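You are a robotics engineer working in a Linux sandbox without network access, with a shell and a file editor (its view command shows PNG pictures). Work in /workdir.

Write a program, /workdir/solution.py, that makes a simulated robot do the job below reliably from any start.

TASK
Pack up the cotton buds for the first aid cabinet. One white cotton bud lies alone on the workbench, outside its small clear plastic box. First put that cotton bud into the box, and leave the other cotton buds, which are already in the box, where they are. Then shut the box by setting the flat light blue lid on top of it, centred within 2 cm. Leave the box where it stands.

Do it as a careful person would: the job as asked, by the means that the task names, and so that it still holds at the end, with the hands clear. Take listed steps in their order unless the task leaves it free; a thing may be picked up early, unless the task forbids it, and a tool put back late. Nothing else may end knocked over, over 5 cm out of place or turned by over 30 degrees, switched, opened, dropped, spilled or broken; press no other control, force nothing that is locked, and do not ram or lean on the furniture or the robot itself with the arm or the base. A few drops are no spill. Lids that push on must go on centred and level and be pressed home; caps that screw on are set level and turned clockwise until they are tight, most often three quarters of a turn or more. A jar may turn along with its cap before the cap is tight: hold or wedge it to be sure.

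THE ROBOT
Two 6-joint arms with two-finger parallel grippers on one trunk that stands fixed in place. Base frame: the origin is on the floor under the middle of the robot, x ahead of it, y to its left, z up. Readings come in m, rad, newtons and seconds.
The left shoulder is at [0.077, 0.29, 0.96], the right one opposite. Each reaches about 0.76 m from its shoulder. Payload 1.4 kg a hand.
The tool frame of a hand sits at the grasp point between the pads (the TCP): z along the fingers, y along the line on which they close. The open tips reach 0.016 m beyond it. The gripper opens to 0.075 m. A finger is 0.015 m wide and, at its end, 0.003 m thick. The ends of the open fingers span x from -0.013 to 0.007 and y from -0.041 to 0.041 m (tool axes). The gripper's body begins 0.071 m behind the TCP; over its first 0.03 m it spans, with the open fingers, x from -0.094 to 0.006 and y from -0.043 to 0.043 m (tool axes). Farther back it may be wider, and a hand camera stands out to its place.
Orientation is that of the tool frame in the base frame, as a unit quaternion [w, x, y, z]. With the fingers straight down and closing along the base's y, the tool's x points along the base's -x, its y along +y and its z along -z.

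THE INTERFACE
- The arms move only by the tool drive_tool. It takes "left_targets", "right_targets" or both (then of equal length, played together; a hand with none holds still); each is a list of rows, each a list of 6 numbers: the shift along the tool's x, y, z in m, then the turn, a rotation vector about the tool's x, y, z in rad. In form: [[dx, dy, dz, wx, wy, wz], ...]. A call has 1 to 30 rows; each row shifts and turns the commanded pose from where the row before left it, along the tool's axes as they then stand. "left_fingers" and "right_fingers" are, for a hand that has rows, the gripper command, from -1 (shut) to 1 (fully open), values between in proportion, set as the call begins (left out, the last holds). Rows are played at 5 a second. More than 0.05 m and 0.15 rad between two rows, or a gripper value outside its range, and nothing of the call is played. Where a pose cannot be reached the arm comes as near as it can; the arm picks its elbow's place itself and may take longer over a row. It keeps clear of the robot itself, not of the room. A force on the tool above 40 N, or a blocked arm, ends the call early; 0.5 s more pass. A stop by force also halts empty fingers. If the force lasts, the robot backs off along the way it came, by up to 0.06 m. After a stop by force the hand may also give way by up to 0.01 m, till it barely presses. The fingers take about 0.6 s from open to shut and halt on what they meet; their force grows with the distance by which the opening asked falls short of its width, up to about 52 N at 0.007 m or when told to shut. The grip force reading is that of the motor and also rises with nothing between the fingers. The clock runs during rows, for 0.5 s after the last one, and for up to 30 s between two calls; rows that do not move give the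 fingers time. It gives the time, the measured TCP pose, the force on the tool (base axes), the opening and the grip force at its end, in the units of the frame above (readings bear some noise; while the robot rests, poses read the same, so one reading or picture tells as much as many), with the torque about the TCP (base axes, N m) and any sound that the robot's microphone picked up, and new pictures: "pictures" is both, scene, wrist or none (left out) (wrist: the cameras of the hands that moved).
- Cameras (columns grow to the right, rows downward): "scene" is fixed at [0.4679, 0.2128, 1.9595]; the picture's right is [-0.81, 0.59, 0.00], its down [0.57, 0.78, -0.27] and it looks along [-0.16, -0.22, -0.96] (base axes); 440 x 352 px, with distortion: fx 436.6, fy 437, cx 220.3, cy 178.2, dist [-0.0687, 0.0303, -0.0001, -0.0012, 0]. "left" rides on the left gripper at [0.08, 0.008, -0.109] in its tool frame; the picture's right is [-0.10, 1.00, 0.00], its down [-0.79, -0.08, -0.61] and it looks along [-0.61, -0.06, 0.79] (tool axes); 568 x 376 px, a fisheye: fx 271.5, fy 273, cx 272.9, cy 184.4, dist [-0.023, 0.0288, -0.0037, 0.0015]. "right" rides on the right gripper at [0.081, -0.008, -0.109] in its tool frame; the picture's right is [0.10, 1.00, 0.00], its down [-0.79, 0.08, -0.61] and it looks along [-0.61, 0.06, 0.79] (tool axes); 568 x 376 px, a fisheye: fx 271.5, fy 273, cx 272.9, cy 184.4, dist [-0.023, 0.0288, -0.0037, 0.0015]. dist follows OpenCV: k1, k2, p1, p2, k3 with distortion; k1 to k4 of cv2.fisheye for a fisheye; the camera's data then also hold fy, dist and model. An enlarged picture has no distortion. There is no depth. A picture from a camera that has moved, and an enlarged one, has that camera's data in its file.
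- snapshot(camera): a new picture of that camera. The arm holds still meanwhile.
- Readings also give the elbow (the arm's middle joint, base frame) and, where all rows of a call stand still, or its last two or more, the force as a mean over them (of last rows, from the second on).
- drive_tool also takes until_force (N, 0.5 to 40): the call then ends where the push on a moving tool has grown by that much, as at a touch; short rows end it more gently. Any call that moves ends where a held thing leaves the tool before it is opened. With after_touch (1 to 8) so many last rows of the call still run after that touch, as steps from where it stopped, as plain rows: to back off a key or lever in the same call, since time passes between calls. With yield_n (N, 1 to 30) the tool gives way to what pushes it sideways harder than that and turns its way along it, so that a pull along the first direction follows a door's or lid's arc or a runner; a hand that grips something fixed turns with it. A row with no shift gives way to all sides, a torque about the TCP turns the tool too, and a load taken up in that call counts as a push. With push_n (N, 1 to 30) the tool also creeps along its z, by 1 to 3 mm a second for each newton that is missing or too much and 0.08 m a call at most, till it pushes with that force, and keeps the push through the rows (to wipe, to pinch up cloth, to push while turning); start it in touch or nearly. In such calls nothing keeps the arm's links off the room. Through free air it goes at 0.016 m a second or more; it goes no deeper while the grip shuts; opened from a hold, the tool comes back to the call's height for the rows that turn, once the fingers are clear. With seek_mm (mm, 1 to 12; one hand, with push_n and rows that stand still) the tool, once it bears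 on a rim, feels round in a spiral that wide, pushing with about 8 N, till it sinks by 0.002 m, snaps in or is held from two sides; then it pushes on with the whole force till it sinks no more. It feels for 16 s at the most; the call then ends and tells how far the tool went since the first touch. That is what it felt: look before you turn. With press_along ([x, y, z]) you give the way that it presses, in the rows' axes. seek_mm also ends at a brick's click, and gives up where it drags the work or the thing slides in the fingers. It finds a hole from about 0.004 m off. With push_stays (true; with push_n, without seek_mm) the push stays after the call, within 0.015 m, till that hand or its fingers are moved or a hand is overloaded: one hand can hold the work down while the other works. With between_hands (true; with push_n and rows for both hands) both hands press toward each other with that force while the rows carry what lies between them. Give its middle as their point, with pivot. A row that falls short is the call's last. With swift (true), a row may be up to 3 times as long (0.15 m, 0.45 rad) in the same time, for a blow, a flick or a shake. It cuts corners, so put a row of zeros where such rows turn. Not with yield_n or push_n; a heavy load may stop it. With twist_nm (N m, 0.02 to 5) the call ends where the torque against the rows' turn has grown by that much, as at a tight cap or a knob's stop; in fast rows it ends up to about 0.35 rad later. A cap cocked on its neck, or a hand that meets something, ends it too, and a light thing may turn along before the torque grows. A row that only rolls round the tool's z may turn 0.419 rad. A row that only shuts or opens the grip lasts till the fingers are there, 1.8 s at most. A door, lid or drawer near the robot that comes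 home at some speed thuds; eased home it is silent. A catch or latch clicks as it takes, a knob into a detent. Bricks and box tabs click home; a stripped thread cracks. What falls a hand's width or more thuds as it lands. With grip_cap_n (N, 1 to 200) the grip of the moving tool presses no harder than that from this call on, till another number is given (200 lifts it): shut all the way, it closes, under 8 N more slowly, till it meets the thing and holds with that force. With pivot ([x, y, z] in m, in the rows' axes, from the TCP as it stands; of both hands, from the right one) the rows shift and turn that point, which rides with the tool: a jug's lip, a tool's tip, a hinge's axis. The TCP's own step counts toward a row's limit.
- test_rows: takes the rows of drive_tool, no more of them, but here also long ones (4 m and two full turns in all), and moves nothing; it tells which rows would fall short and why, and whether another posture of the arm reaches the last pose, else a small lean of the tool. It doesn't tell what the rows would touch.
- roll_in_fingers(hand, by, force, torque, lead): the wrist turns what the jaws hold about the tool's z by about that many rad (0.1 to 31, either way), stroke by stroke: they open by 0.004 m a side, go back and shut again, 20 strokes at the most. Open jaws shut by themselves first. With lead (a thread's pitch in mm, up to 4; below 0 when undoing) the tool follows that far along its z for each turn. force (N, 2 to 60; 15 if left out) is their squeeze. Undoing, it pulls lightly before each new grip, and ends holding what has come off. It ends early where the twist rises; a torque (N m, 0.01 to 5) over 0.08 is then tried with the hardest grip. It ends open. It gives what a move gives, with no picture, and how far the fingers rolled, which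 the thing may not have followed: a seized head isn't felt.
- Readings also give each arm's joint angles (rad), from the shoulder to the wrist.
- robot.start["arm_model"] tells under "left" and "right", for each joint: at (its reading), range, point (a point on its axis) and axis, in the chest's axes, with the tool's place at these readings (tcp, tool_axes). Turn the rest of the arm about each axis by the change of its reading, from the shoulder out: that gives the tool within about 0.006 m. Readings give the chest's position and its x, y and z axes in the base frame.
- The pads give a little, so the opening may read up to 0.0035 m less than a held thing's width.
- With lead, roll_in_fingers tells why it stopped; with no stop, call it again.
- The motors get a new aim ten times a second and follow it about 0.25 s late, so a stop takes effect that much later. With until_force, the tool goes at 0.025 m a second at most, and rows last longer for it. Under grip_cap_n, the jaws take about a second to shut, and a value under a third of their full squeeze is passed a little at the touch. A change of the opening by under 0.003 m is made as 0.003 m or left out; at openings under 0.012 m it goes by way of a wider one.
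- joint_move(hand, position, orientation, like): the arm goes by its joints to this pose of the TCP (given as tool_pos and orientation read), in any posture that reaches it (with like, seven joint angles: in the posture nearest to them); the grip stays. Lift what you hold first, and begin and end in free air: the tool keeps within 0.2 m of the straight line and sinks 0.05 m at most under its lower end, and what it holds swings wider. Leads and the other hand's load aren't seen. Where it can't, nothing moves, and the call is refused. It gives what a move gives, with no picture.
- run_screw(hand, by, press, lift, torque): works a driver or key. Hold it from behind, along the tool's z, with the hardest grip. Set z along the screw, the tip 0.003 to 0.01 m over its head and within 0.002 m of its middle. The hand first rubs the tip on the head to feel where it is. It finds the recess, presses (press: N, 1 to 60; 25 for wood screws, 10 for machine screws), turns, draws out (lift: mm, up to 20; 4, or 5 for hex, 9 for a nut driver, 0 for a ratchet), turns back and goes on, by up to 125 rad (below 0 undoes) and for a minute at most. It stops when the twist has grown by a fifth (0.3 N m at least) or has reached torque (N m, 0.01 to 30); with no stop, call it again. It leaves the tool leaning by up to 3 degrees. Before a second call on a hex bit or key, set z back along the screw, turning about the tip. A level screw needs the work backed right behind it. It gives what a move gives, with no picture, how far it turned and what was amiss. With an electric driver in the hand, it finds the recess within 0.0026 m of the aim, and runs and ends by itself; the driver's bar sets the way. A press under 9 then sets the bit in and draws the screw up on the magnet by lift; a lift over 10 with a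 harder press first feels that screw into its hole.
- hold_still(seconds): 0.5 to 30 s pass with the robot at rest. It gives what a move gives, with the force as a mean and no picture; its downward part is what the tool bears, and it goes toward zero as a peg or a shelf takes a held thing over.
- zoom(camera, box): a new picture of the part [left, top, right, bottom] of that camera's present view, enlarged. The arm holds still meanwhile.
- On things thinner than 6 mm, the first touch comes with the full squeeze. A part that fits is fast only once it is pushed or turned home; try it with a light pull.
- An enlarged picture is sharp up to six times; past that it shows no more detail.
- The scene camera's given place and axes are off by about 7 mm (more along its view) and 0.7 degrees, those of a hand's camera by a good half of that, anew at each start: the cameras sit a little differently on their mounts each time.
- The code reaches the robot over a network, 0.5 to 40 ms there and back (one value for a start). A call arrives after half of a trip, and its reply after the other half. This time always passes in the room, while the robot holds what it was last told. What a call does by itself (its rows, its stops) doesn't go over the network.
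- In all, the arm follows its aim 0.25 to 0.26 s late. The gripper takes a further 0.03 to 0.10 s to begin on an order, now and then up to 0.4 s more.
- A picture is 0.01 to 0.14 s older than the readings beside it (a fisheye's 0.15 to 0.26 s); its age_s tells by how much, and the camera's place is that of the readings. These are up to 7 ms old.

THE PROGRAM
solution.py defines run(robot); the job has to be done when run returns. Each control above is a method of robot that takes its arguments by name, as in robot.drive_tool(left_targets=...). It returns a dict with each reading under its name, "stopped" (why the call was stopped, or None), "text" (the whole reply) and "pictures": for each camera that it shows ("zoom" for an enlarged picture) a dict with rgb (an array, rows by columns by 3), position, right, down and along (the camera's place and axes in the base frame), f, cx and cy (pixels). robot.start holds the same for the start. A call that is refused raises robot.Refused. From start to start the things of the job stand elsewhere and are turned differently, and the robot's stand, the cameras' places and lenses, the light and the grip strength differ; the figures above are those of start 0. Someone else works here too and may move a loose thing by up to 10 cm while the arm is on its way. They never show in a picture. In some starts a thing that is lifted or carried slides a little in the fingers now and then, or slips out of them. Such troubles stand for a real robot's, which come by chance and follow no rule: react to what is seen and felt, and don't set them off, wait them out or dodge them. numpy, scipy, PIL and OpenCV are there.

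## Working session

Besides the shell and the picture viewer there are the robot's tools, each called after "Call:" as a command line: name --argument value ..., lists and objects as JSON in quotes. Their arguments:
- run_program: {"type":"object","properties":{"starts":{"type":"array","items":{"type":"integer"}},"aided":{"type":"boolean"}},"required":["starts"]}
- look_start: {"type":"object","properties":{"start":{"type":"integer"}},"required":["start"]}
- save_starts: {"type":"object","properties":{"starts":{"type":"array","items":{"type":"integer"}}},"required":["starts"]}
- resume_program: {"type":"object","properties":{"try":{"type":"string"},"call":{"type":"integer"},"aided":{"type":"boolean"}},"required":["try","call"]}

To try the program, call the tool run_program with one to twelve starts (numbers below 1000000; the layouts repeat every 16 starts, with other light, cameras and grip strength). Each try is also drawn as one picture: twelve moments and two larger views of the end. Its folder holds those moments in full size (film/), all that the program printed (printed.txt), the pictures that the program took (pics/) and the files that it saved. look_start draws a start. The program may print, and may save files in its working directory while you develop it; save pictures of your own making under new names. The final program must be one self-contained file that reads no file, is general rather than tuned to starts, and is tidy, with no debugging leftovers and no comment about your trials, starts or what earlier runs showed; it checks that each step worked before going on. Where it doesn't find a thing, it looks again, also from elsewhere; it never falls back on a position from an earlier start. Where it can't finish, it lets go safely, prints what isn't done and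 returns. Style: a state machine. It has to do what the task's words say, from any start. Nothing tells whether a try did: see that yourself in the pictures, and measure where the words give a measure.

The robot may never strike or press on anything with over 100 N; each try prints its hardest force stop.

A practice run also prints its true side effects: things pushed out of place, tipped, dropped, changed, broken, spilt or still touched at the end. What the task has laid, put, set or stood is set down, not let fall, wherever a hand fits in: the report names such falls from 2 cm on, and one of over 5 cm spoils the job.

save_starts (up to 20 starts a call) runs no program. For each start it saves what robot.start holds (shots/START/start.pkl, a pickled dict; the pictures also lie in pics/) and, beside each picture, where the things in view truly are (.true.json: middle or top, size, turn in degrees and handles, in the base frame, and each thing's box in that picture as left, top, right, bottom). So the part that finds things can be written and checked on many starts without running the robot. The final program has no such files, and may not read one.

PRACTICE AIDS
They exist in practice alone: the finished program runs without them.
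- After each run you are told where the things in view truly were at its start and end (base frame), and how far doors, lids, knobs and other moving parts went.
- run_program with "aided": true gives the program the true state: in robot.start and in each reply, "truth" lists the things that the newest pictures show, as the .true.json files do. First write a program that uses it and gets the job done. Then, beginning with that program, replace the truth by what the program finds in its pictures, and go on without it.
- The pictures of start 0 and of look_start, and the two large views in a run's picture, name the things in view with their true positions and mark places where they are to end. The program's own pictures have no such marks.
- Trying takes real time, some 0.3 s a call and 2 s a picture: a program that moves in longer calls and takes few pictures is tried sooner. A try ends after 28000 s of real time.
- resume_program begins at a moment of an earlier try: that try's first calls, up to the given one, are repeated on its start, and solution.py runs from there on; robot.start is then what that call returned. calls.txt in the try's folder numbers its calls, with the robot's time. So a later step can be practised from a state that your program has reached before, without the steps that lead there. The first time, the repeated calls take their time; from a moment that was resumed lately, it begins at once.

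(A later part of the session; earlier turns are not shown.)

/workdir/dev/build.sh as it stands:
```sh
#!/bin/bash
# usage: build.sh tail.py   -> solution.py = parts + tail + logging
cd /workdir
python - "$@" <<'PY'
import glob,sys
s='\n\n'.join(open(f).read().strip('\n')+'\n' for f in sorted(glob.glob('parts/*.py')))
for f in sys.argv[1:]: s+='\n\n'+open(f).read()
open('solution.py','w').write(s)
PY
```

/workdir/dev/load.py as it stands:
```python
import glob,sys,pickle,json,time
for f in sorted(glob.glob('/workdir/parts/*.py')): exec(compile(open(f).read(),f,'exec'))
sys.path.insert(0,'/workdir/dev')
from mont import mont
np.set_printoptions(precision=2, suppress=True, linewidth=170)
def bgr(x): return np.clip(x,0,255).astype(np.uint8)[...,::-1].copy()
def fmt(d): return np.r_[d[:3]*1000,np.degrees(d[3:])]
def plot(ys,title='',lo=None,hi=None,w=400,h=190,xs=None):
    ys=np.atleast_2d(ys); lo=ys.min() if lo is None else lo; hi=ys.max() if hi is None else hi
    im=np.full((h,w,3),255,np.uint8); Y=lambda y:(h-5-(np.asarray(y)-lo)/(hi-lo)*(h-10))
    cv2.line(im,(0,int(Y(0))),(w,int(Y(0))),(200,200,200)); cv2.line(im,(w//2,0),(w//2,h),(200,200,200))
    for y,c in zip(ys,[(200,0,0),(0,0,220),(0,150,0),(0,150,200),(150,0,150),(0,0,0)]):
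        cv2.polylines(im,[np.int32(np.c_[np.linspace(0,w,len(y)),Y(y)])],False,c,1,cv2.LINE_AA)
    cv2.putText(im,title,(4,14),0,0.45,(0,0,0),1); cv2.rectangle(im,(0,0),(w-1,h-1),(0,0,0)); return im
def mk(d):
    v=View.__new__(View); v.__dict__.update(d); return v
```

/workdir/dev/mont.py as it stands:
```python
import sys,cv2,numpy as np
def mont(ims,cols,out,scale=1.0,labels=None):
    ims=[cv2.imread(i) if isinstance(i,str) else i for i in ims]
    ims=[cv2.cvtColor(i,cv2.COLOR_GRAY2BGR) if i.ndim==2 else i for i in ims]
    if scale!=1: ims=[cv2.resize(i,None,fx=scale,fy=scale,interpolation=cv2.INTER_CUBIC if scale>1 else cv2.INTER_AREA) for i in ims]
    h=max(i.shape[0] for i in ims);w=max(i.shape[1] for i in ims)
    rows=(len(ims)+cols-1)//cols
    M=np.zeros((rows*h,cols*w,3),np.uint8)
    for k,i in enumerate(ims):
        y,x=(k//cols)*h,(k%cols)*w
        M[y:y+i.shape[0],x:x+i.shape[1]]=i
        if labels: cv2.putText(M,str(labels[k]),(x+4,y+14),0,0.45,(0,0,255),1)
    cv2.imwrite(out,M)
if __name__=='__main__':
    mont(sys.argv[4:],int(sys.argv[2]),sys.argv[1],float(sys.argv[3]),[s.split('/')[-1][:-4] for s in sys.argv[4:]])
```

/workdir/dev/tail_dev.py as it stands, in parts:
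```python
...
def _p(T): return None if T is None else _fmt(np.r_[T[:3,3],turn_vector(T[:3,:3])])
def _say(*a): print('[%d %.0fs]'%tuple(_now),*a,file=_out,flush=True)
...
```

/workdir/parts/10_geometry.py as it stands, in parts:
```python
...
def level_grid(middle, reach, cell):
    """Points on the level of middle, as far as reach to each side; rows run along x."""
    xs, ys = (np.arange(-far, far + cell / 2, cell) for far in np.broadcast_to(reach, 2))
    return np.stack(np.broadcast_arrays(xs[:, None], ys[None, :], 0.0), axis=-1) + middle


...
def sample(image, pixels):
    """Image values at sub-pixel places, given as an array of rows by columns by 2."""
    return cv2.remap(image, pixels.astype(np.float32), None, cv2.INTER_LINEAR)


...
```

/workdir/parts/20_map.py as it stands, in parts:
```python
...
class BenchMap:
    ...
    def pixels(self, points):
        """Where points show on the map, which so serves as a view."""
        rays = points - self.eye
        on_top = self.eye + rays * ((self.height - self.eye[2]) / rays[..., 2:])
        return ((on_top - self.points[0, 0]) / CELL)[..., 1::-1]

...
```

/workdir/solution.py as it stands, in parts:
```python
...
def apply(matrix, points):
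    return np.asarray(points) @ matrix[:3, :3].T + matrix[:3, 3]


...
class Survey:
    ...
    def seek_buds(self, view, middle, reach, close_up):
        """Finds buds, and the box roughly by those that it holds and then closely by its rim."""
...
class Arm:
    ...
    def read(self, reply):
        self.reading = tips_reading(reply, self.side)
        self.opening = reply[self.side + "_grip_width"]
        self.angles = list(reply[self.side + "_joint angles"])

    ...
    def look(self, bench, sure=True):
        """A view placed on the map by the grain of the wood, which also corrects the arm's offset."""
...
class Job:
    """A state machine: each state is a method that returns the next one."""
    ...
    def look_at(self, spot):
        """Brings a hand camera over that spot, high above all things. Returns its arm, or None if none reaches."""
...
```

View /tmp/a.png

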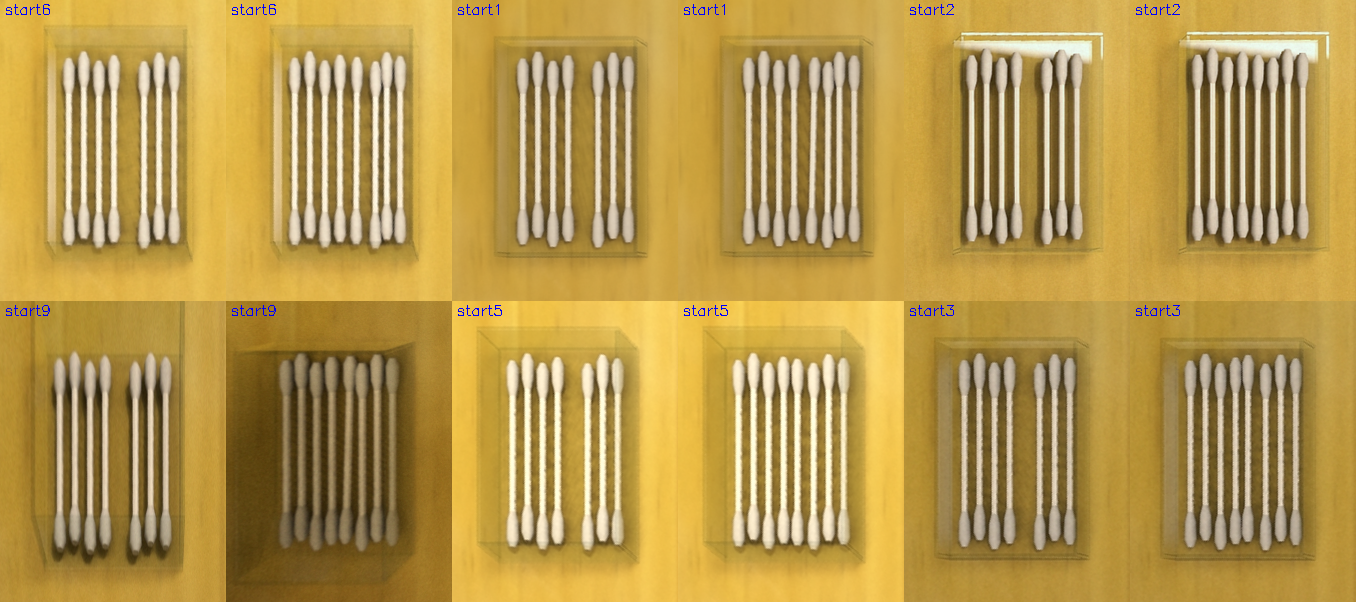

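```bash
cd /workdir && cat dev/rim.py | head -40; cat dev/t17.py | head -40; python - <<'EOF'
import pickle
for f in ['box','buds']:
    try:
        d=pickle.load(open('/workdir/dev/%s.pkl'%f,'rb')); print(f,type(d),len(d)); x=d[0] if isinstance(d,list) else list(d.items())[0]; print([type(y) for y in x])
    except Exception as e: print(f,e)
EOF
ls shots | tr '\n' ' '; du -sh runs
```

```text
def fit_box(view, box, reach, swing):
    red = np.log(view.rgb[..., 0] + 8)
    wood = ((chroma(blur(view.rgb, 1.0))[..., 1] > 0.4) & (view.rgb[..., 1] > 30)).astype(np.float32)
    eye = apply(np.linalg.inv(box), view.pose[:3, 3])
    offsets = np.arange(-reach - 0.0012, reach + 0.0012, 0.0002)
    best = (-np.inf,)
    for yaw in np.arange(-swing, swing + 1e-6, 0.006):
        frame, profiles = box @ flat_pose(0, 0, 0, yaw), np.zeros((2, len(offsets)))
        each=[]
        for axis, side, level in itertools.product((0, 1), (-1, 1), (0, BOX[2])):
            if level == 0 and side * eye[axis] < BOX[axis] / 2 + 0.02:
                continue
            points = np.full((60, len(offsets), 3), level, float)
            points[..., axis] = side * BOX[axis] / 2 + offsets
            points[..., 1 - axis] = np.linspace(-0.46, 0.46, 60)[:, None] * BOX[1 - axis]
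            pixels = view.pixels(apply(frame, points))
            rise = side * ndimage.gaussian_filter1d(sample(red, pixels), 1.8, axis=1, order=1)
            plain = ndimage.minimum_filter1d(sample(wood, pixels), 9, axis=1) > 0.9
            rise = ndimage.uniform_filter1d(rise * plain, 7, axis=0)
            rise -= ndimage.median_filter(rise, (1, 31), mode='nearest')
            p = np.mean(np.tanh(rise / 0.012)*plain, axis=0)
            profiles[axis] += p
            each.append((axis,side,level,p))
        scores = profiles[:, 6:-6].max(axis=1)
        if scores.sum() > best[0]:
            best = scores.sum(), frame @ pose(position=(*offsets[6:-6][profiles[:, 6:-6].argmax(axis=1)], 0)), scores, profiles, each
    return best[1:]
exec(open('dev/load.py').read())
L=pickle.load(open('runs/009_start0/log.pkl','rb'));i=0
for n,k,r in L[1:]:
    if n=='note':continue
    i+=1
    if 35<=i<=47 and n=='drive_tool': print(i,r['left_wrist_force'],r['left_moment'],r['left_tool_pos'])
K=pickle.load(open('dev/box.pkl','rb'))
def mk(d):
    v=View.__new__(View);v.__dict__=d;return v
W,H=380,150;out=np.full((H*10,W*4,3),255,np.uint8);row=0
for s,(box,a,b,c) in K.items():
    for v in (mk(a),mk(c)):
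        eye=apply(np.linalg.inv(box),v.pose[:3,3])
        for j,(ax,sg) in enumerate(((0,1),(0,-1),(1,1),(1,-1))):
            d=np.arange(-.008,.008,.0001);t=np.linspace(-1,1,60)*(BOX[1-ax]/2-.004)
            Pn=np.zeros((60,len(d),3));Pn[...,ax]=sg*(BOX[ax]/2+d);Pn[...,1-ax]=t[:,None];Pn[...,2]=BOX[2]
            im=np.log(sample(v.rgb,v.pixels(apply(box,Pn)))+8);p=np.median(im-np.median(im,axis=1,keepdims=True),axis=0)
            foot=(sg*eye[ax]-BOX[ax]/2)*BOX[2]/eye[2]
            X=lambda d:(j*W+(d+.008)/.016*W)
            for x,col in((0,(0,0,0)),(-.0015,(180,180,180)),(foot,(255,0,255))):
                if abs(x)<.008:cv2.line(out,(int(X(x)),row*H),(int(X(x)),row*H+H),col)
            for ch,col in((0,(0,0,255)),(2,(255,0,0))):
                cv2.polylines(out,[np.int32(np.c_[X(d),row*H+np.clip(H/2-(p[:,ch]-p[-40,ch])*500,0,H)])],False,col)
        row+=1
cv2.imwrite('v1.png',out)
box <class 'dict'> 5
[<class 'int'>, <class 'tuple'>]
buds <class 'dict'> 6
[<class 'int'>, <class 'list'>]
0 1 10 101 102 103 104 105 106 107 108 109 11 110 111 112 113 114 115 116 12 13 14 15 2 217 3 318 4 419 5 520 6 7 8 9 1.2G	runs
```

```bash
cd /workdir && cat > dev/tail_survey.py <<'EOF'

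def _stop(s):
    _say('  h',s.seen.height,'lid',_p(s.seen.lid),'box',_p(s.seen.box),'row %.1f'%(s.seen.row*1e3),'boxed',[round(float(apply(np.linalg.inv(s.seen.box),b[:3,3])[1])*1e3,1) for b in s.seen.boxed],'loose',[_p(b) for b in s.seen.loose])
    spot=(s.seen.box if s.seen.box is not None else s.seen.lid)[:2,3]
    arm=s.look_at(spot)
    view=arm.look(s.seen.bench,sure=False)
    s.seen.rim_seen=False
    s.seen.seek_buds(view,spot,0.16,arm.close_up)
Job.decide=_stop
EOF
dev/build.sh dev/tail_dev.py dev/tail_survey.py; python -c "import ast;ast.parse(open('solution.py').read())"
```

```text
(no output)
```

Call:
run_program --starts '[101,102,103,104,105,106,107,108,109,110,111,112]' --aided true

```text
start 101: the program ran to its end; ended at 12 s after 18 calls; force stops 0; side effects: none; picture: runs/015_start101/film.png
truly, at the start (base frame, m): cotton bud middle [0.42, 0.15, 0.782], turned -60.0 degrees; cotton bud box middle [0.43, -0.07, 0.791], turned -90.0 degrees; cotton bud box lid middle [0.455, 0.05, 0.784], turned 0.0 degrees; cotton bud middle [0.409, -0.07, 0.784], turned -90.0 degrees; cotton bud middle [0.415, -0.072, 0.784], turned -90.0 degrees; cotton bud middle [0.421, -0.068, 0.784], turned -90.0 degrees; cotton bud middle [0.433, -0.071, 0.784], turned -90.0 degrees; cotton bud middle [0.439, -0.068, 0.784], turned -90.0 degrees; cotton bud middle [0.445, -0.072, 0.784], turned -90.0 degrees; cotton bud middle [0.451, -0.069, 0.784], turned -90.0 degrees; wax applicator middle [0.49, 0.22, 0.807], turned -90.0 degrees; bandage roll middle [0.54, -0.085, 0.805]; bandage roll middle [0.53, -0.01, 0.805]; wax tin middle [0.52, 0.35, 0.797], turned -90.0 degrees; lid middle [0.65, -0.03, 0.87], turned -90.0 degrees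; box of gauze pads middle [0.65, 0.16, 0.832], turned -96.0 degrees
truly, at the end (base frame, m): cotton bud middle [0.42, 0.15, 0.782], turned -60.0 degrees; cotton bud box middle [0.43, -0.07, 0.791], turned -90.0 degrees; cotton bud box lid middle [0.455, 0.05, 0.784], turned 0.0 degrees; cotton bud middle [0.409, -0.07, 0.784], turned -90.0 degrees; cotton bud middle [0.415, -0.072, 0.784], turned -90.0 degrees; cotton bud middle [0.421, -0.068, 0.784], turned -90.0 degrees; cotton bud middle [0.433, -0.071, 0.784], turned -90.0 degrees; cotton bud middle [0.439, -0.068, 0.784], turned -90.0 degrees; cotton bud middle [0.445, -0.072, 0.784], turned -90.0 degrees; cotton bud middle [0.451, -0.069, 0.784], turned -90.0 degrees; bandage roll middle [0.54, -0.085, 0.805]; bandage roll middle [0.53, -0.01, 0.805]; lid middle [0.65, -0.03, 0.87], turned -90.0 degrees; pill bottle middle [0.65, -0.03, 0.828], turned -90.0 degrees; spare shelf middle [0.43, 0.68, 0.789], turned -89.0 degrees; antiseptic tube middle [0.67, 0.06, 0.836], turned -90.0 degrees

start 102: the program ran to its end; ended at 13 s after 19 calls; force stops 0; side effects: none; picture: runs/015_start102/film.png
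truly, at the start (base frame, m): cotton bud middle [0.42, 0.1, 0.782], turned -60.0 degrees; cotton bud box middle [0.43, -0.12, 0.791], turned -90.0 degrees; cotton bud box lid middle [0.537, 0.06, 0.784], turned 0.0 degrees; cotton bud middle [0.409, -0.12, 0.784], turned -90.0 degrees; cotton bud middle [0.415, -0.122, 0.784], turned -90.0 degrees; cotton bud middle [0.421, -0.118, 0.784], turned -90.0 degrees; cotton bud middle [0.433, -0.121, 0.784], turned -90.0 degrees; spare shelf middle [0.43, 0.63, 0.789], turned -89.0 degrees; cotton bud middle [0.439, -0.118, 0.784], turned -90.0 degrees; cotton bud middle [0.445, -0.122, 0.784], turned -90.0 degrees; cotton bud middle [0.451, -0.119, 0.784], turned -90.0 degrees; wax tin middle [0.52, 0.3, 0.797], turned -90.0 degrees; bandage roll middle [0.53, -0.06, 0.805]; bandage roll middle [0.54, -0.135, 0.805]; wax applicator middle [0.49, 0.17, 0.807], turned -90.0 degrees; lid middle [0.65, -0.08, 0.87], turned -90.0 degrees
truly, at the end (base frame, m): cotton bud middle [0.42, 0.1, 0.782], turned -60.0 degrees; cotton bud box middle [0.43, -0.12, 0.791], turned -90.0 degrees; cotton bud box lid middle [0.537, 0.06, 0.784], turned 0.0 degrees; cotton bud middle [0.409, -0.12, 0.784], turned -90.0 degrees; cotton bud middle [0.415, -0.122, 0.784], turned -90.0 degrees; cotton bud middle [0.421, -0.118, 0.784], turned -90.0 degrees; cotton bud middle [0.433, -0.121, 0.784], turned -90.0 degrees; cotton bud middle [0.439, -0.118, 0.784], turned -90.0 degrees; cotton bud middle [0.445, -0.122, 0.784], turned -90.0 degrees; cotton bud middle [0.451, -0.119, 0.784], turned -90.0 degrees; bandage roll middle [0.54, -0.135, 0.805]; bandage roll middle [0.53, -0.06, 0.805]; lid middle [0.65, -0.08, 0.87], turned -90.0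 degrees; pill bottle middle [0.65, -0.08, 0.828], turned -90.0 degrees; spare shelf middle [0.43, 0.63, 0.789], turned -89.0 degrees; antiseptic tube middle [0.67, 0.01, 0.836], turned -90.0 degrees

start 103: the program ran to its end; ended at 17 s after 22 calls; force stops 0; side effects: none; picture: runs/015_start103/film.png
truly, at the start (base frame, m): cotton bud middle [0.37, 0.1, 0.782], turned -60.0 degrees; cotton bud box middle [0.38, -0.12, 0.791], turned -90.0 degrees; cotton bud box lid middle [0.453, -0.001, 0.784], turned 0.0 degrees; cotton bud middle [0.359, -0.12, 0.784], turned -90.0 degrees; cotton bud middle [0.365, -0.122, 0.784], turned -90.0 degrees; cotton bud middle [0.371, -0.118, 0.784], turned -90.0 degrees; cotton bud middle [0.383, -0.121, 0.784], turned -90.0 degrees; cotton bud middle [0.389, -0.118, 0.784], turned -90.0 degrees; cotton bud middle [0.395, -0.122, 0.784], turned -90.0 degrees; cotton bud middle [0.401, -0.119, 0.784], turned -90.0 degrees; bandage roll middle [0.49, -0.135, 0.805]; bandage roll middle [0.48, -0.06, 0.805]; wax applicator middle [0.44, 0.17, 0.807], turned -90.0 degrees; lid middle [0.6, -0.08, 0.87], turned -90.0 degrees; pill bottle middle [0.6, -0.08, 0.828], turned -90.0 degrees; wax tin middle [0.47, 0.3, 0.797], turned -90.0 degrees
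truly, at the end (base frame, m): cotton bud middle [0.37, 0.1, 0.782], turned -60.0 degrees; cotton bud box middle [0.38, -0.12, 0.791], turned -90.0 degrees; cotton bud box lid middle [0.453, -0.001, 0.784], turned 0.0 degrees; cotton bud middle [0.359, -0.12, 0.784], turned -90.0 degrees; cotton bud middle [0.365, -0.122, 0.784], turned -90.0 degrees; cotton bud middle [0.371, -0.118, 0.784], turned -90.0 degrees; cotton bud middle [0.383, -0.121, 0.784], turned -90.0 degrees; cotton bud middle [0.389, -0.118, 0.784], turned -90.0 degrees; cotton bud middle [0.395, -0.122, 0.784], turned -90.0 degrees; cotton bud middle [0.401, -0.119, 0.784], turned -90.0 degrees; bandage roll middle [0.49, -0.135, 0.805]; bandage roll middle [0.48, -0.06, 0.805]; lid middle [0.6, -0.08, 0.87], turned -90.0 degrees; pill bottle middle [0.6, -0.08, 0.828], turned -90.0 degrees; spare shelf middle [0.38, 0.63, 0.789], turned -89.0 degrees; wax tin middle [0.47, 0.3, 0.797], turned -90.0 degrees

start 104: the program ran to its end; ended at 12 s after 19 calls; force stops 0; side effects: none; picture: runs/015_start104/film.png
truly, at the start (base frame, m): cotton bud middle [0.42, 0.1, 0.782], turned -60.0 degrees; cotton bud box middle [0.43, -0.12, 0.791], turned -90.0 degrees; cotton bud box lid middle [0.535, 0.054, 0.784], turned 0.0 degrees; cotton bud middle [0.409, -0.12, 0.784], turned -90.0 degrees; cotton bud middle [0.415, -0.122, 0.784], turned -90.0 degrees; cotton bud middle [0.421, -0.118, 0.784], turned -90.0 degrees; cotton bud middle [0.433, -0.121, 0.784], turned -90.0 degrees; cotton bud middle [0.439, -0.118, 0.784], turned -90.0 degrees; cotton bud middle [0.445, -0.122, 0.784], turned -90.0 degrees; cotton bud middle [0.451, -0.119, 0.784], turned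 -90.0 degrees; bandage roll middle [0.54, -0.135, 0.805]; spare shelf middle [0.43, 0.63, 0.789], turned -89.0 degrees; bandage roll middle [0.53, -0.06, 0.805]; wax tin middle [0.52, 0.3, 0.797], turned -90.0 degrees; lid middle [0.65, -0.08, 0.87], turned -90.0 degrees; wax applicator middle [0.49, 0.17, 0.807], turned -90.0 degrees
truly, at the end (base frame, m): cotton bud middle [0.42, 0.1, 0.782], turned -60.0 degrees; cotton bud box middle [0.43, -0.12, 0.791], turned -90.0 degrees; cotton bud box lid middle [0.535, 0.054, 0.784], turned 0.0 degrees; cotton bud middle [0.409, -0.12, 0.784], turned -90.0 degrees; cotton bud middle [0.415, -0.122, 0.784], turned -90.0 degrees; cotton bud middle [0.421, -0.118, 0.784], turned -90.0 degrees; cotton bud middle [0.433, -0.121, 0.784], turned -90.0 degrees; cotton bud middle [0.439, -0.118, 0.784], turned -90.0 degrees; cotton bud middle [0.445, -0.122, 0.784], turned -90.0 degrees; cotton bud middle [0.451, -0.119, 0.784], turned -90.0 degrees; bandage roll middle [0.54, -0.135, 0.805]; bandage roll middle [0.53, -0.06, 0.805]; lid middle [0.65, -0.08, 0.87], turned -90.0 degrees; pill bottle middle [0.65, -0.08, 0.828], turned -90.0 degrees; spare shelf middle [0.43, 0.63, 0.789], turned -89.0 degrees; antiseptic tube middle [0.67, 0.01, 0.836], turned -90.0 degrees

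start 105: the program ran to its end; ended at 16 s after 23 calls; force stops 0; side effects: none; picture: runs/015_start105/film.png
truly, at the start (base frame, m): cotton bud middle [0.42, 0.1, 0.782], turned -60.0 degrees; cotton bud box middle [0.43, -0.12, 0.791], turned -90.0 degrees; cotton bud box lid middle [0.505, 0.04, 0.784], turned 0.0 degrees; cotton bud middle [0.409, -0.12, 0.784], turned -90.0 degrees; cotton bud middle [0.415, -0.122, 0.784], turned -90.0 degrees; cotton bud middle [0.421, -0.118, 0.784], turned -90.0 degrees; cotton bud middle [0.433, -0.121, 0.784], turned -90.0 degrees; cotton bud middle [0.439, -0.118, 0.784], turned -90.0 degrees; cotton bud middle [0.445, -0.122, 0.784], turned -90.0 degrees; cotton bud middle [0.451, -0.119, 0.784], turned -90.0 degrees; wax applicator middle [0.49, 0.17, 0.807], turned -90.0 degrees; bandage roll middle [0.54, -0.135, 0.805]; bandage roll middle [0.53, -0.06, 0.805]; wax tin middle [0.52, 0.3, 0.797], turned -90.0 degrees; lid middle [0.65, -0.08, 0.87], turned -90.0 degrees; box of gauze pads middle [0.65, 0.11, 0.832], turned -96.0 degrees
truly, at the end (base frame, m): cotton bud middle [0.42, 0.1, 0.782], turned -60.0 degrees; cotton bud box middle [0.43, -0.12, 0.791], turned -90.0 degrees; cotton bud box lid middle [0.505, 0.04, 0.784], turned 0.0 degrees; cotton bud middle [0.409, -0.12, 0.784], turned -90.0 degrees; cotton bud middle [0.415, -0.122, 0.784], turned -90.0 degrees; cotton bud middle [0.421, -0.118, 0.784], turned -90.0 degrees; cotton bud middle [0.433, -0.121, 0.784], turned -90.0 degrees; cotton bud middle [0.439, -0.118, 0.784], turned -90.0 degrees; cotton bud middle [0.445, -0.122, 0.784], turned -90.0 degrees; cotton bud middle [0.451, -0.119, 0.784], turned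 -90.0 degrees; bandage roll middle [0.54, -0.135, 0.805]; bandage roll middle [0.53, -0.06, 0.805]; lid middle [0.65, -0.08, 0.87], turned -90.0 degrees; pill bottle middle [0.65, -0.08, 0.828], turned -90.0 degrees; spare shelf middle [0.43, 0.63, 0.789], turned -89.0 degrees; antiseptic tube middle [0.67, 0.01, 0.836], turned -90.0 degrees

start 106: the program ran to its end; ended at 16 s after 22 calls; force stops 0; side effects: none; picture: runs/015_start106/film.png
truly, at the start (base frame, m): cotton bud middle [0.42, 0.1, 0.782], turned -60.0 degrees; cotton bud box middle [0.43, -0.12, 0.791], turned -90.0 degrees; cotton bud box lid middle [0.528, 0.046, 0.784], turned 0.0 degrees; cotton bud middle [0.409, -0.12, 0.784], turned -90.0 degrees; cotton bud middle [0.415, -0.122, 0.784], turned -90.0 degrees; cotton bud middle [0.421, -0.118, 0.784], turned -90.0 degrees; cotton bud middle [0.433, -0.121, 0.784], turned -90.0 degrees; cotton bud middle [0.439, -0.118, 0.784], turned -90.0 degrees; cotton bud middle [0.445, -0.122, 0.784], turned -90.0 degrees; cotton bud middle [0.451, -0.119, 0.784], turned -90.0 degrees; bandage roll middle [0.54, -0.135, 0.805]; bandage roll middle [0.53, -0.06, 0.805]; spare shelf middle [0.43, 0.63, 0.789], turned -89.0 degrees; wax tin middle [0.52, 0.3, 0.797], turned -90.0 degrees; lid middle [0.65, -0.08, 0.87], turned -90.0 degrees; pill bottle middle [0.65, -0.08, 0.828], turned -90.0 degrees
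truly, at the end (base frame, m): cotton bud middle [0.42, 0.1, 0.782], turned -60.0 degrees; cotton bud box middle [0.43, -0.12, 0.791], turned -90.0 degrees; cotton bud box lid middle [0.528, 0.046, 0.784], turned 0.0 degrees; cotton bud middle [0.409, -0.12, 0.784], turned -90.0 degrees; cotton bud middle [0.415, -0.122, 0.784], turned -90.0 degrees; cotton bud middle [0.421, -0.118, 0.784], turned -90.0 degrees; cotton bud middle [0.433, -0.121, 0.784], turned -90.0 degrees; cotton bud middle [0.439, -0.118, 0.784], turned -90.0 degrees; cotton bud middle [0.445, -0.122, 0.784], turned -90.0 degrees; cotton bud middle [0.451, -0.119, 0.784], turned -90.0 degrees; bandage roll middle [0.54, -0.135, 0.805]; bandage roll middle [0.53, -0.06, 0.805]; lid middle [0.65, -0.08, 0.87], turned -90.0 degrees; pill bottle middle [0.65, -0.08, 0.828], turned -90.0 degrees; spare shelf middle [0.43, 0.63, 0.789], turned -89.0 degrees; antiseptic tube middle [0.67, 0.01, 0.836], turned -90.0 degrees

start 107: the program ran to its end; ended at 12 s after 19 calls; force stops 0; side effects: none; picture: runs/015_start107/film.png
truly, at the start (base frame, m): cotton bud middle [0.42, 0.1, 0.782], turned -60.0 degrees; cotton bud box middle [0.43, -0.12, 0.791], turned -90.0 degrees; cotton bud box lid middle [0.56, -0.001, 0.784], turned 0.0 degrees; cotton bud middle [0.409, -0.12, 0.784], turned -90.0 degrees; cotton bud middle [0.415, -0.122, 0.784], turned -90.0 degrees; cotton bud middle [0.421, -0.118, 0.784], turned -90.0 degrees; cotton bud middle [0.433, -0.121, 0.784], turned -90.0 degrees; cotton bud middle [0.439, -0.118, 0.784], turned -90.0 degrees; cotton bud middle [0.445, -0.122, 0.784], turned -90.0 degrees; cotton bud middle [0.451, -0.119, 0.784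], turned -90.0 degrees; spare shelf middle [0.43, 0.63, 0.789], turned -89.0 degrees; bandage roll middle [0.54, -0.135, 0.805]; bandage roll middle [0.53, -0.06, 0.805]; wax tin middle [0.52, 0.3, 0.797], turned -90.0 degrees; lid middle [0.65, -0.08, 0.87], turned -90.0 degrees; wax applicator middle [0.49, 0.17, 0.807], turned -90.0 degrees
truly, at the end (base frame, m): cotton bud middle [0.42, 0.1, 0.782], turned -60.0 degrees; cotton bud box middle [0.43, -0.12, 0.791], turned -90.0 degrees; cotton bud box lid middle [0.56, -0.001, 0.784], turned 0.0 degrees; cotton bud middle [0.409, -0.12, 0.784], turned -90.0 degrees; cotton bud middle [0.415, -0.122, 0.784], turned -90.0 degrees; cotton bud middle [0.421, -0.118, 0.784], turned -90.0 degrees; cotton bud middle [0.433, -0.121, 0.784], turned -90.0 degrees; cotton bud middle [0.439, -0.118, 0.784], turned -90.0 degrees; cotton bud middle [0.445, -0.122, 0.784], turned -90.0 degrees; cotton bud middle [0.451, -0.119, 0.784], turned -90.0 degrees; bandage roll middle [0.54, -0.135, 0.805]; bandage roll middle [0.53, -0.06, 0.805]; lid middle [0.65, -0.08, 0.87], turned -90.0 degrees; pill bottle middle [0.65, -0.08, 0.828], turned -90.0 degrees; spare shelf middle [0.43, 0.63, 0.789], turned -89.0 degrees; antiseptic tube middle [0.67, 0.01, 0.836], turned -90.0 degrees

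start 108: the program ran to its end; ended at 13 s after 18 calls; force stops 0; side effects: none; picture: runs/015_start108/film.png
truly, at the start (base frame, m): cotton bud middle [0.42, 0.15, 0.782], turned -60.0 degrees; cotton bud box middle [0.43, -0.07, 0.791], turned -90.0 degrees; cotton bud box lid middle [0.541, 0.116, 0.784], turned 0.0 degrees; cotton bud middle [0.409, -0.07, 0.784], turned -90.0 degrees; cotton bud middle [0.415, -0.071, 0.784], turned -90.0 degrees; cotton bud middle [0.421, -0.068, 0.784], turned -90.0 degrees; cotton bud middle [0.433, -0.07, 0.784], turned -90.0 degrees; cotton bud middle [0.439, -0.068, 0.784], turned -90.0 degrees; cotton bud middle [0.445, -0.072, 0.784], turned -90.0 degrees; wax applicator middle [0.49, 0.22, 0.807], turned -90.0 degrees; cotton bud middle [0.451, -0.069, 0.784], turned -90.0 degrees; bandage roll middle [0.53, -0.01, 0.805]; bandage roll middle [0.54, -0.085, 0.805]; wax tin middle [0.52, 0.35, 0.797], turned -90.0 degrees; box of gauze pads middle [0.65, 0.16, 0.832], turned -96.0 degrees; lid middle [0.65, -0.03, 0.87], turned -90.0 degrees
truly, at the end (base frame, m): cotton bud middle [0.42, 0.15, 0.782], turned -60.0 degrees; cotton bud box middle [0.43, -0.07, 0.791], turned -90.0 degrees; cotton bud box lid middle [0.541, 0.116, 0.784], turned 0.0 degrees; cotton bud middle [0.409, -0.07, 0.784], turned -90.0 degrees; cotton bud middle [0.415, -0.071, 0.784], turned -90.0 degrees; cotton bud middle [0.421, -0.068, 0.784], turned -90.0 degrees; cotton bud middle [0.433, -0.07, 0.784], turned -90.0 degrees; cotton bud middle [0.439, -0.068, 0.784], turned -90.0 degrees; cotton bud middle [0.445, -0.072, 0.784], turned -90.0 degrees; cotton bud middle [0.451, -0.069, 0.784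], turned -90.0 degrees; bandage roll middle [0.54, -0.085, 0.805]; bandage roll middle [0.53, -0.01, 0.805]; lid middle [0.65, -0.03, 0.87], turned -90.0 degrees; pill bottle middle [0.65, -0.03, 0.828], turned -90.0 degrees; antiseptic tube middle [0.67, 0.06, 0.836], turned -90.0 degrees; spare shelf middle [0.43, 0.68, 0.789], turned -89.0 degrees

start 109: the program ran to its end; ended at 13 s after 19 calls; force stops 0; side effects: none; picture: runs/015_start109/film.png
truly, at the start (base frame, m): cotton bud middle [0.42, 0.1, 0.782], turned -60.0 degrees; cotton bud box middle [0.43, -0.12, 0.791], turned -90.0 degrees; cotton bud box lid middle [0.523, 0.099, 0.784], turned 0.0 degrees; cotton bud middle [0.409, -0.12, 0.784], turned -90.0 degrees; cotton bud middle [0.415, -0.122, 0.784], turned -90.0 degrees; cotton bud middle [0.421, -0.118, 0.784], turned -90.0 degrees; cotton bud middle [0.433, -0.121, 0.784], turned -90.0 degrees; cotton bud middle [0.439, -0.118, 0.784], turned -90.0 degrees; cotton bud middle [0.445, -0.122, 0.784], turned -90.0 degrees; cotton bud middle [0.451, -0.119, 0.784], turned -90.0 degrees; bandage roll middle [0.53, -0.06, 0.805]; bandage roll middle [0.54, -0.135, 0.805]; spare shelf middle [0.43, 0.63, 0.789], turned -89.0 degrees; wax tin middle [0.52, 0.3, 0.797], turned -90.0 degrees; lid middle [0.65, -0.08, 0.87], turned -90.0 degrees; pill bottle middle [0.65, -0.08, 0.828], turned -90.0 degrees
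truly, at the end (base frame, m): cotton bud middle [0.42, 0.1, 0.782], turned -60.0 degrees; cotton bud box middle [0.43, -0.12, 0.791], turned -90.0 degrees; cotton bud box lid middle [0.523, 0.099, 0.784], turned 0.0 degrees; cotton bud middle [0.409, -0.12, 0.784], turned -90.0 degrees; cotton bud middle [0.415, -0.122, 0.784], turned -90.0 degrees; cotton bud middle [0.421, -0.118, 0.784], turned -90.0 degrees; cotton bud middle [0.433, -0.121, 0.784], turned -90.0 degrees; cotton bud middle [0.439, -0.118, 0.784], turned -90.0 degrees; cotton bud middle [0.445, -0.122, 0.784], turned -90.0 degrees; cotton bud middle [0.451, -0.119, 0.784], turned -90.0 degrees; bandage roll middle [0.54, -0.135, 0.805]; bandage roll middle [0.53, -0.06, 0.805]; lid middle [0.65, -0.08, 0.87], turned -90.0 degrees; pill bottle middle [0.65, -0.08, 0.828], turned -90.0 degrees; spare shelf middle [0.43, 0.63, 0.789], turned -89.0 degrees; antiseptic tube middle [0.67, 0.01, 0.836], turned -90.0 degrees

start 110: the program ran to its end; ended at 19 s after 19 calls; force stops 0; side effects: none; picture: runs/015_start110/film.png
truly, at the start (base frame, m): cotton bud middle [0.37, 0.1, 0.782], turned -60.0 degrees; cotton bud box middle [0.38, -0.12, 0.791], turned -90.0 degrees; cotton bud box lid middle [0.49, 0.068, 0.784], turned 0.0 degrees; cotton bud middle [0.359, -0.12, 0.784], turned -90.0 degrees; cotton bud middle [0.365, -0.122, 0.784], turned -90.0 degrees; cotton bud middle [0.371, -0.118, 0.784], turned -90.0 degrees; cotton bud middle [0.383, -0.121, 0.784], turned -90.0 degrees; cotton bud middle [0.389, -0.118, 0.784], turned -90.0 degrees; cotton bud middle [0.395, -0.122, 0.784], turned -90.0 degrees; cotton bud middle [0.401, -0.119, 0.784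], turned -90.0 degrees; bandage roll middle [0.49, -0.135, 0.805]; bandage roll middle [0.48, -0.06, 0.805]; wax applicator middle [0.44, 0.17, 0.807], turned -90.0 degrees; lid middle [0.6, -0.08, 0.87], turned -90.0 degrees; pill bottle middle [0.6, -0.08, 0.828], turned -90.0 degrees; wax tin middle [0.47, 0.3, 0.797], turned -90.0 degrees
truly, at the end (base frame, m): cotton bud middle [0.37, 0.1, 0.782], turned -60.0 degrees; cotton bud box middle [0.38, -0.12, 0.791], turned -90.0 degrees; cotton bud box lid middle [0.49, 0.068, 0.784], turned 0.0 degrees; cotton bud middle [0.359, -0.12, 0.784], turned -90.0 degrees; cotton bud middle [0.365, -0.122, 0.784], turned -90.0 degrees; cotton bud middle [0.371, -0.118, 0.784], turned -90.0 degrees; cotton bud middle [0.383, -0.121, 0.784], turned -90.0 degrees; cotton bud middle [0.389, -0.118, 0.784], turned -90.0 degrees; cotton bud middle [0.395, -0.122, 0.784], turned -90.0 degrees; cotton bud middle [0.401, -0.119, 0.784], turned -90.0 degrees; bandage roll middle [0.49, -0.135, 0.805]; bandage roll middle [0.48, -0.06, 0.805]; spare shelf middle [0.38, 0.63, 0.789], turned -89.0 degrees; lid middle [0.6, -0.08, 0.87], turned -90.0 degrees; pill bottle middle [0.6, -0.08, 0.828], turned -90.0 degrees; wax tin middle [0.47, 0.3, 0.797], turned -90.0 degrees

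start 111: the program ran to its end; ended at 14 s after 19 calls; force stops 0; side effects: none; picture: runs/015_start111/film.png
truly, at the start (base frame, m): cotton bud middle [0.42, 0.1, 0.782], turned -60.0 degrees; cotton bud box middle [0.43, -0.12, 0.791], turned -90.0 degrees; cotton bud box lid middle [0.457, 0.007, 0.784], turned 0.0 degrees; cotton bud middle [0.409, -0.12, 0.784], turned -90.0 degrees; cotton bud middle [0.415, -0.122, 0.784], turned -90.0 degrees; cotton bud middle [0.421, -0.118, 0.784], turned -90.0 degrees; cotton bud middle [0.433, -0.121, 0.784], turned -90.0 degrees; cotton bud middle [0.439, -0.118, 0.784], turned -90.0 degrees; cotton bud middle [0.445, -0.122, 0.784], turned -90.0 degrees; cotton bud middle [0.451, -0.119, 0.784], turned -90.0 degrees; spare shelf middle [0.43, 0.63, 0.789], turned -89.0 degrees; bandage roll middle [0.54, -0.135, 0.805]; wax tin middle [0.52, 0.3, 0.797], turned -90.0 degrees; bandage roll middle [0.53, -0.06, 0.805]; wax applicator middle [0.49, 0.17, 0.807], turned -90.0 degrees; lid middle [0.65, -0.08, 0.87], turned -90.0 degrees
truly, at the end (base frame, m): cotton bud middle [0.42, 0.1, 0.782], turned -60.0 degrees; cotton bud box middle [0.43, -0.12, 0.791], turned -90.0 degrees; cotton bud box lid middle [0.457, 0.007, 0.784], turned 0.0 degrees; cotton bud middle [0.409, -0.12, 0.784], turned -90.0 degrees; cotton bud middle [0.415, -0.122, 0.784], turned -90.0 degrees; cotton bud middle [0.421, -0.118, 0.784], turned -90.0 degrees; cotton bud middle [0.433, -0.121, 0.784], turned -90.0 degrees; cotton bud middle [0.439, -0.118, 0.784], turned -90.0 degrees; cotton bud middle [0.445, -0.122, 0.784], turned -90.0 degrees; cotton bud middle [0.451, -0.119, 0.784], turned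 -90.0 degrees; bandage roll middle [0.54, -0.135, 0.805]; bandage roll middle [0.53, -0.06, 0.805]; lid middle [0.65, -0.08, 0.87], turned -90.0 degrees; pill bottle middle [0.65, -0.08, 0.828], turned -90.0 degrees; spare shelf middle [0.43, 0.63, 0.789], turned -89.0 degrees; antiseptic tube middle [0.67, 0.01, 0.836], turned -90.0 degrees

start 112: the program ran to its end; ended at 14 s after 19 calls; force stops 0; side effects: none; picture: runs/015_start112/film.png
truly, at the start (base frame, m): cotton bud middle [0.42, 0.1, 0.782], turned -60.0 degrees; cotton bud box middle [0.43, -0.12, 0.791], turned -90.0 degrees; cotton bud box lid middle [0.469, -0.006, 0.784], turned 0.0 degrees; cotton bud middle [0.409, -0.12, 0.784], turned -90.0 degrees; cotton bud middle [0.415, -0.122, 0.784], turned -90.0 degrees; cotton bud middle [0.421, -0.118, 0.784], turned -90.0 degrees; cotton bud middle [0.433, -0.121, 0.784], turned -90.0 degrees; cotton bud middle [0.439, -0.118, 0.784], turned -90.0 degrees; cotton bud middle [0.445, -0.122, 0.784], turned -90.0 degrees; cotton bud middle [0.451, -0.119, 0.784], turned -90.0 degrees; wax applicator middle [0.49, 0.17, 0.807], turned -90.0 degrees; bandage roll middle [0.54, -0.135, 0.805]; bandage roll middle [0.53, -0.06, 0.805]; wax tin middle [0.52, 0.3, 0.797], turned -90.0 degrees; box of gauze pads middle [0.65, 0.11, 0.832], turned -96.0 degrees; lid middle [0.65, -0.08, 0.87], turned -90.0 degrees
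truly, at the end (base frame, m): cotton bud middle [0.42, 0.1, 0.782], turned -60.0 degrees; cotton bud box middle [0.43, -0.12, 0.791], turned -90.0 degrees; cotton bud box lid middle [0.469, -0.006, 0.784], turned 0.0 degrees; cotton bud middle [0.409, -0.12, 0.784], turned -90.0 degrees; cotton bud middle [0.415, -0.122, 0.784], turned -90.0 degrees; cotton bud middle [0.421, -0.118, 0.784], turned -90.0 degrees; cotton bud middle [0.433, -0.121, 0.784], turned -90.0 degrees; cotton bud middle [0.439, -0.118, 0.784], turned -90.0 degrees; cotton bud middle [0.445, -0.122, 0.784], turned -90.0 degrees; cotton bud middle [0.451, -0.119, 0.784], turned -90.0 degrees; bandage roll middle [0.54, -0.135, 0.805]; bandage roll middle [0.53, -0.06, 0.805]; lid middle [0.65, -0.08, 0.87], turned -90.0 degrees; pill bottle middle [0.65, -0.08, 0.828], turned -90.0 degrees; spare shelf middle [0.43, 0.63, 0.789], turned -89.0 degrees; antiseptic tube middle [0.67, 0.01, 0.836], turned -90.0 degrees
```

```bash
cd /workdir && for d in runs/015_*; do echo $d; grep "rim\|   h \|look" $d/out.txt | cut -c1-230 | sed 's/  */ /g; s/h 0.* box/box/; s/loose.*//'; done; cat > dev/t21.py <<'EOF'
exec(open('dev/load.py').read())
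D=[]
for run in sorted(glob.glob('runs/01[345]_*')):
    L=pickle.load(open(run+'/log.pkl','rb'))
    R=[d for n,k,d in L if n=='note' and k['tag']=='rim']
    if 'start5' in run: R=R[:2]
    D+=[(run[5:],i,v,box,reach) for i,(v,box,reach) in enumerate(R)]
pickle.dump(D,open('dev/rims.pkl','wb')); print(len(D))
ims=[]
for name,i,v,box,reach in D:
    if name[:3]!='015': continue
    v=mk(v); g=apply(box,level_grid((0,0,0.0043),(0.06,0.04),0.0005))
    im=bgr(sample(v.rgb,v.pixels(g))); cv2.putText(im,name[9:]+' %d'%i,(4,14),0,0.5,(255,0,0),1); ims.append(im)
while len(ims)%8: ims.append(ims[0]*0)
cv2.imwrite('/tmp/a.png',np.vstack([np.hstack(ims[i:i+8]) for i in range(0,len(ims),8)]))
EOF
python dev/t21.py
```

```text
runs/015_start101
[14 6s] rim True [ 0.2 -0.16 -0. ] [419.53 -68.32 89.82]
[14 6s] boxed [21.3, 15.2, 9.2, -2.8, -8.9, -14.9, -21.0] 
[17 12s] look 0.75 off [-2.95 5.87 2.77 -0.85 -0.02 0.98] d [-2.95 5.87 2.77 -0.85 -0.02 0.98] z 142.5 w 0.075
[18 12s] rim True [-0.6 0.13 -0. ] [419.7 -67.73 89.81]
runs/015_start102
[15 6s] rim True [ 0.2 -0.77 -0. ] [ 424.91 -126.94 89.82]
[15 6s] boxed [21.9, 15.9, 9.8, -2.2, -8.3, -14.3, -20.4] 
[18 12s] look 0.72 off [-14.44 -1.96 11.77 3.01 -1.1 -1.4 ] d [-14.44 -1.96 11.77 3.01 -1.1 -1.4 ] z 152.0 w 0.075
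[19 12s] rim True [-0.4 2.01 -0. ] [ 422.78 -126.32 89.77]
runs/015_start103
[14 7s] == look_around
[17 13s] look 0.74 off [ -4.55 17.19 -14.58 0.76 -2.35 -0.21] d [ -4.55 17.19 -14.58 0.76 -2.35 -0.21] z 126.9 w 0.075
[18 13s] rim True [-0.8 0.23 -0. ] [ 379.03 -108.7 90.77]
[18 13s] boxed [20.9, 14.9, 8.8, -3.1, -9.2, -15.2, -21.4] 
[21 16s] look 0.74 off [ -3.83 16.62 -15.36 0.99 -2.74 0.16] d [ 0.72 -0.57 -0.77 0.23 -0.39 0.36] z 139.9 w 0.075
[22 16s] rim True [-0.4 0.27 -0. ] [ 378.92 -108.42 90.7 ]
runs/015_start104
[15 5s] rim True [ 0.6 -0.29 0.34] [ 428.48 -116.43 90.04]
[15 5s] boxed [21.5, 15.4, 9.4, -2.7, -8.8, -14.9, -20.9] 
[18 11s] look 0.69 off [-1.53 -4.89 2.85 -2.33 2.17 1.22] d [-1.53 -4.89 2.85 -2.33 2.17 1.22] z 143.5 w 0.075
[19 11s] rim True [-0.2 0.22 -0. ] [ 428.7 -115.71 89.7 ]
runs/015_start105
[15 6s] rim True [-0.2 11.74 -0. ] [ 435.58 -114.71 89.83]
[15 6s] == look_around
[18 12s] look 0.73 off [ 3. 4.83 10.33 -0.51 -2.2 0.63] d [ 3. 4.83 10.33 -0.51 -2.2 0.63] z 150.4 w 0.0749
[19 12s] boxed [20.8, 14.8, 8.7, -3.3, -9.4, -15.4, -21.5] 
[22 15s] look 0.72 off [ 2.47 5.49 9.93 -0.31 -2.34 0.99] d [-0.53 0.66 -0.4 0.2 -0.14 0.36] z 143.3 w 0.0749
[23 15s] rim True [-0.6 0.34 -0. ] [ 435.63 -114.53 89.8 ]
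runs/015_start106
[14 5s] == look_around
[17 11s] look 0.81 off [-10.61 -5.85 -3.21 -1.64 -0.56 0.55] d [-10.61 -5.85 -3.21 -1.64 -0.56 0.55] z 134.9 w 0.0749
[18 11s] rim True [-0. 2.25 -0. ] [ 420.98 -118.51 90.35]
[18 11s] boxed [19.1, 12.9, 6.8, -5.1, -11.3, -17.4, -23.6] 
[21 16s] look 0.80 off [-11.61 -4.01 -3.48 -1.72 -0.53 0.58] d [-1. 1.84 -0.27 -0.09 0.03 0.03] z 134.4 w 0.0749
[22 16s] rim True [-0.4 2.06 -0. ] [ 421.04 -118.4 90.35]
runs/015_start107
[15 5s] rim True [ 0.2 -0.16 0.34] [ 426.79 -124.23 90.31]
[15 5s] boxed [21.3, 15.2, 9.2, -2.8, -8.9, -15.0, -21.0] 
[18 11s] look 0.71 off [-9.97 -8.67 2.12 0.09 -2.3 -2.25] d [-9.97 -8.67 2.12 0.09 -2.3 -2.25] z 143.8 w 0.075
[19 11s] rim True [-0.4 2.42 -0. ] [ 425.18 -123.62 89.96]
runs/015_start108
[14 7s] rim True [ 0.2 -0.24 -0. ] [434.7 -68.43 89.63]
[14 7s] boxed [21.3, 15.3, 9.2, -2.7, -8.8, -14.8, -20.8] 
[17 12s] look 0.75 off [ 2.47 2.21 -12.43 0.8 -2.24 1.29] d [ 2.47 2.21 -12.43 0.8 -2.24 1.29] z 128.2 w 0.075
[18 12s] rim True [-0.6 2.1 -0. ] [433. -68.38 89.57]
runs/015_start109
[15 6s] rim True [ 0.2 -0.21 -0. ] [ 434.11 -108.14 90.41]
[15 6s] boxed [21.3, 15.3, 9.2, -2.8, -8.8, -14.9, -20.9] 
[18 12s] look 0.71 off [-5.95 6.16 5.94 1.53 2.36 -6.35] d [-5.95 6.16 5.94 1.53 2.36 -6.35] z 146.4 w 0.0751
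[19 12s] rim True [-0.6 1.89 -0. ] [ 432.53 -108.02 90.36]
runs/015_start110
[15 6s] rim True [ 0.2 -0.36 -0. ] [ 363.56 -114.91 89.94]
[15 6s] boxed [21.5, 15.5, 9.4, -2.6, -8.7, -14.7, -20.8] 
[18 12s] look 0.74 off [-21.84 0.44 -16.87 1.68 3.81 -2.93] d [-21.84 0.44 -16.87 1.68 3.81 -2.93] z 124.3 w 0.075
[19 12s] rim True [-0.6 2.26 -0. ] [ 361.44 -114.34 89.85]
runs/015_start111
[15 5s] rim True [ 0. -0.19 -0. ] [ 430.86 -122.59 90.17]
[15 5s] boxed [21.3, 15.3, 9.2, -2.8, -8.9, -14.9, -20.9] 
[18 11s] look 0.69 off [ 7.86 -2.11 -3.86 -1.2 -0.79 -0.26] d [ 7.86 -2.11 -3.86 -1.2 -0.79 -0.26] z 136.8 w 0.075
[19 11s] rim True [-0.4 1.93 -0. ] [ 429.21 -122.16 90.13]
runs/015_start112
[15 6s] rim True [ 0.8 -0.03 -0. ] [ 436.49 -126.35 89.31]
[15 6s] boxed [21.1, 15.1, 9.1, -3.0, -9.0, -15.0, -21.0] 
[18 12s] look 0.74 off [ -2.69 -12.02 5.34 0.18 -2.67 -3.22] d [ -2.69 -12.02 5.34 0.18 -2.67 -3.22] z 147.1 w 0.075
[19 12s] rim True [-0.6 2.34 -0. ] [ 434.75 -126.81 89.23]
44
```

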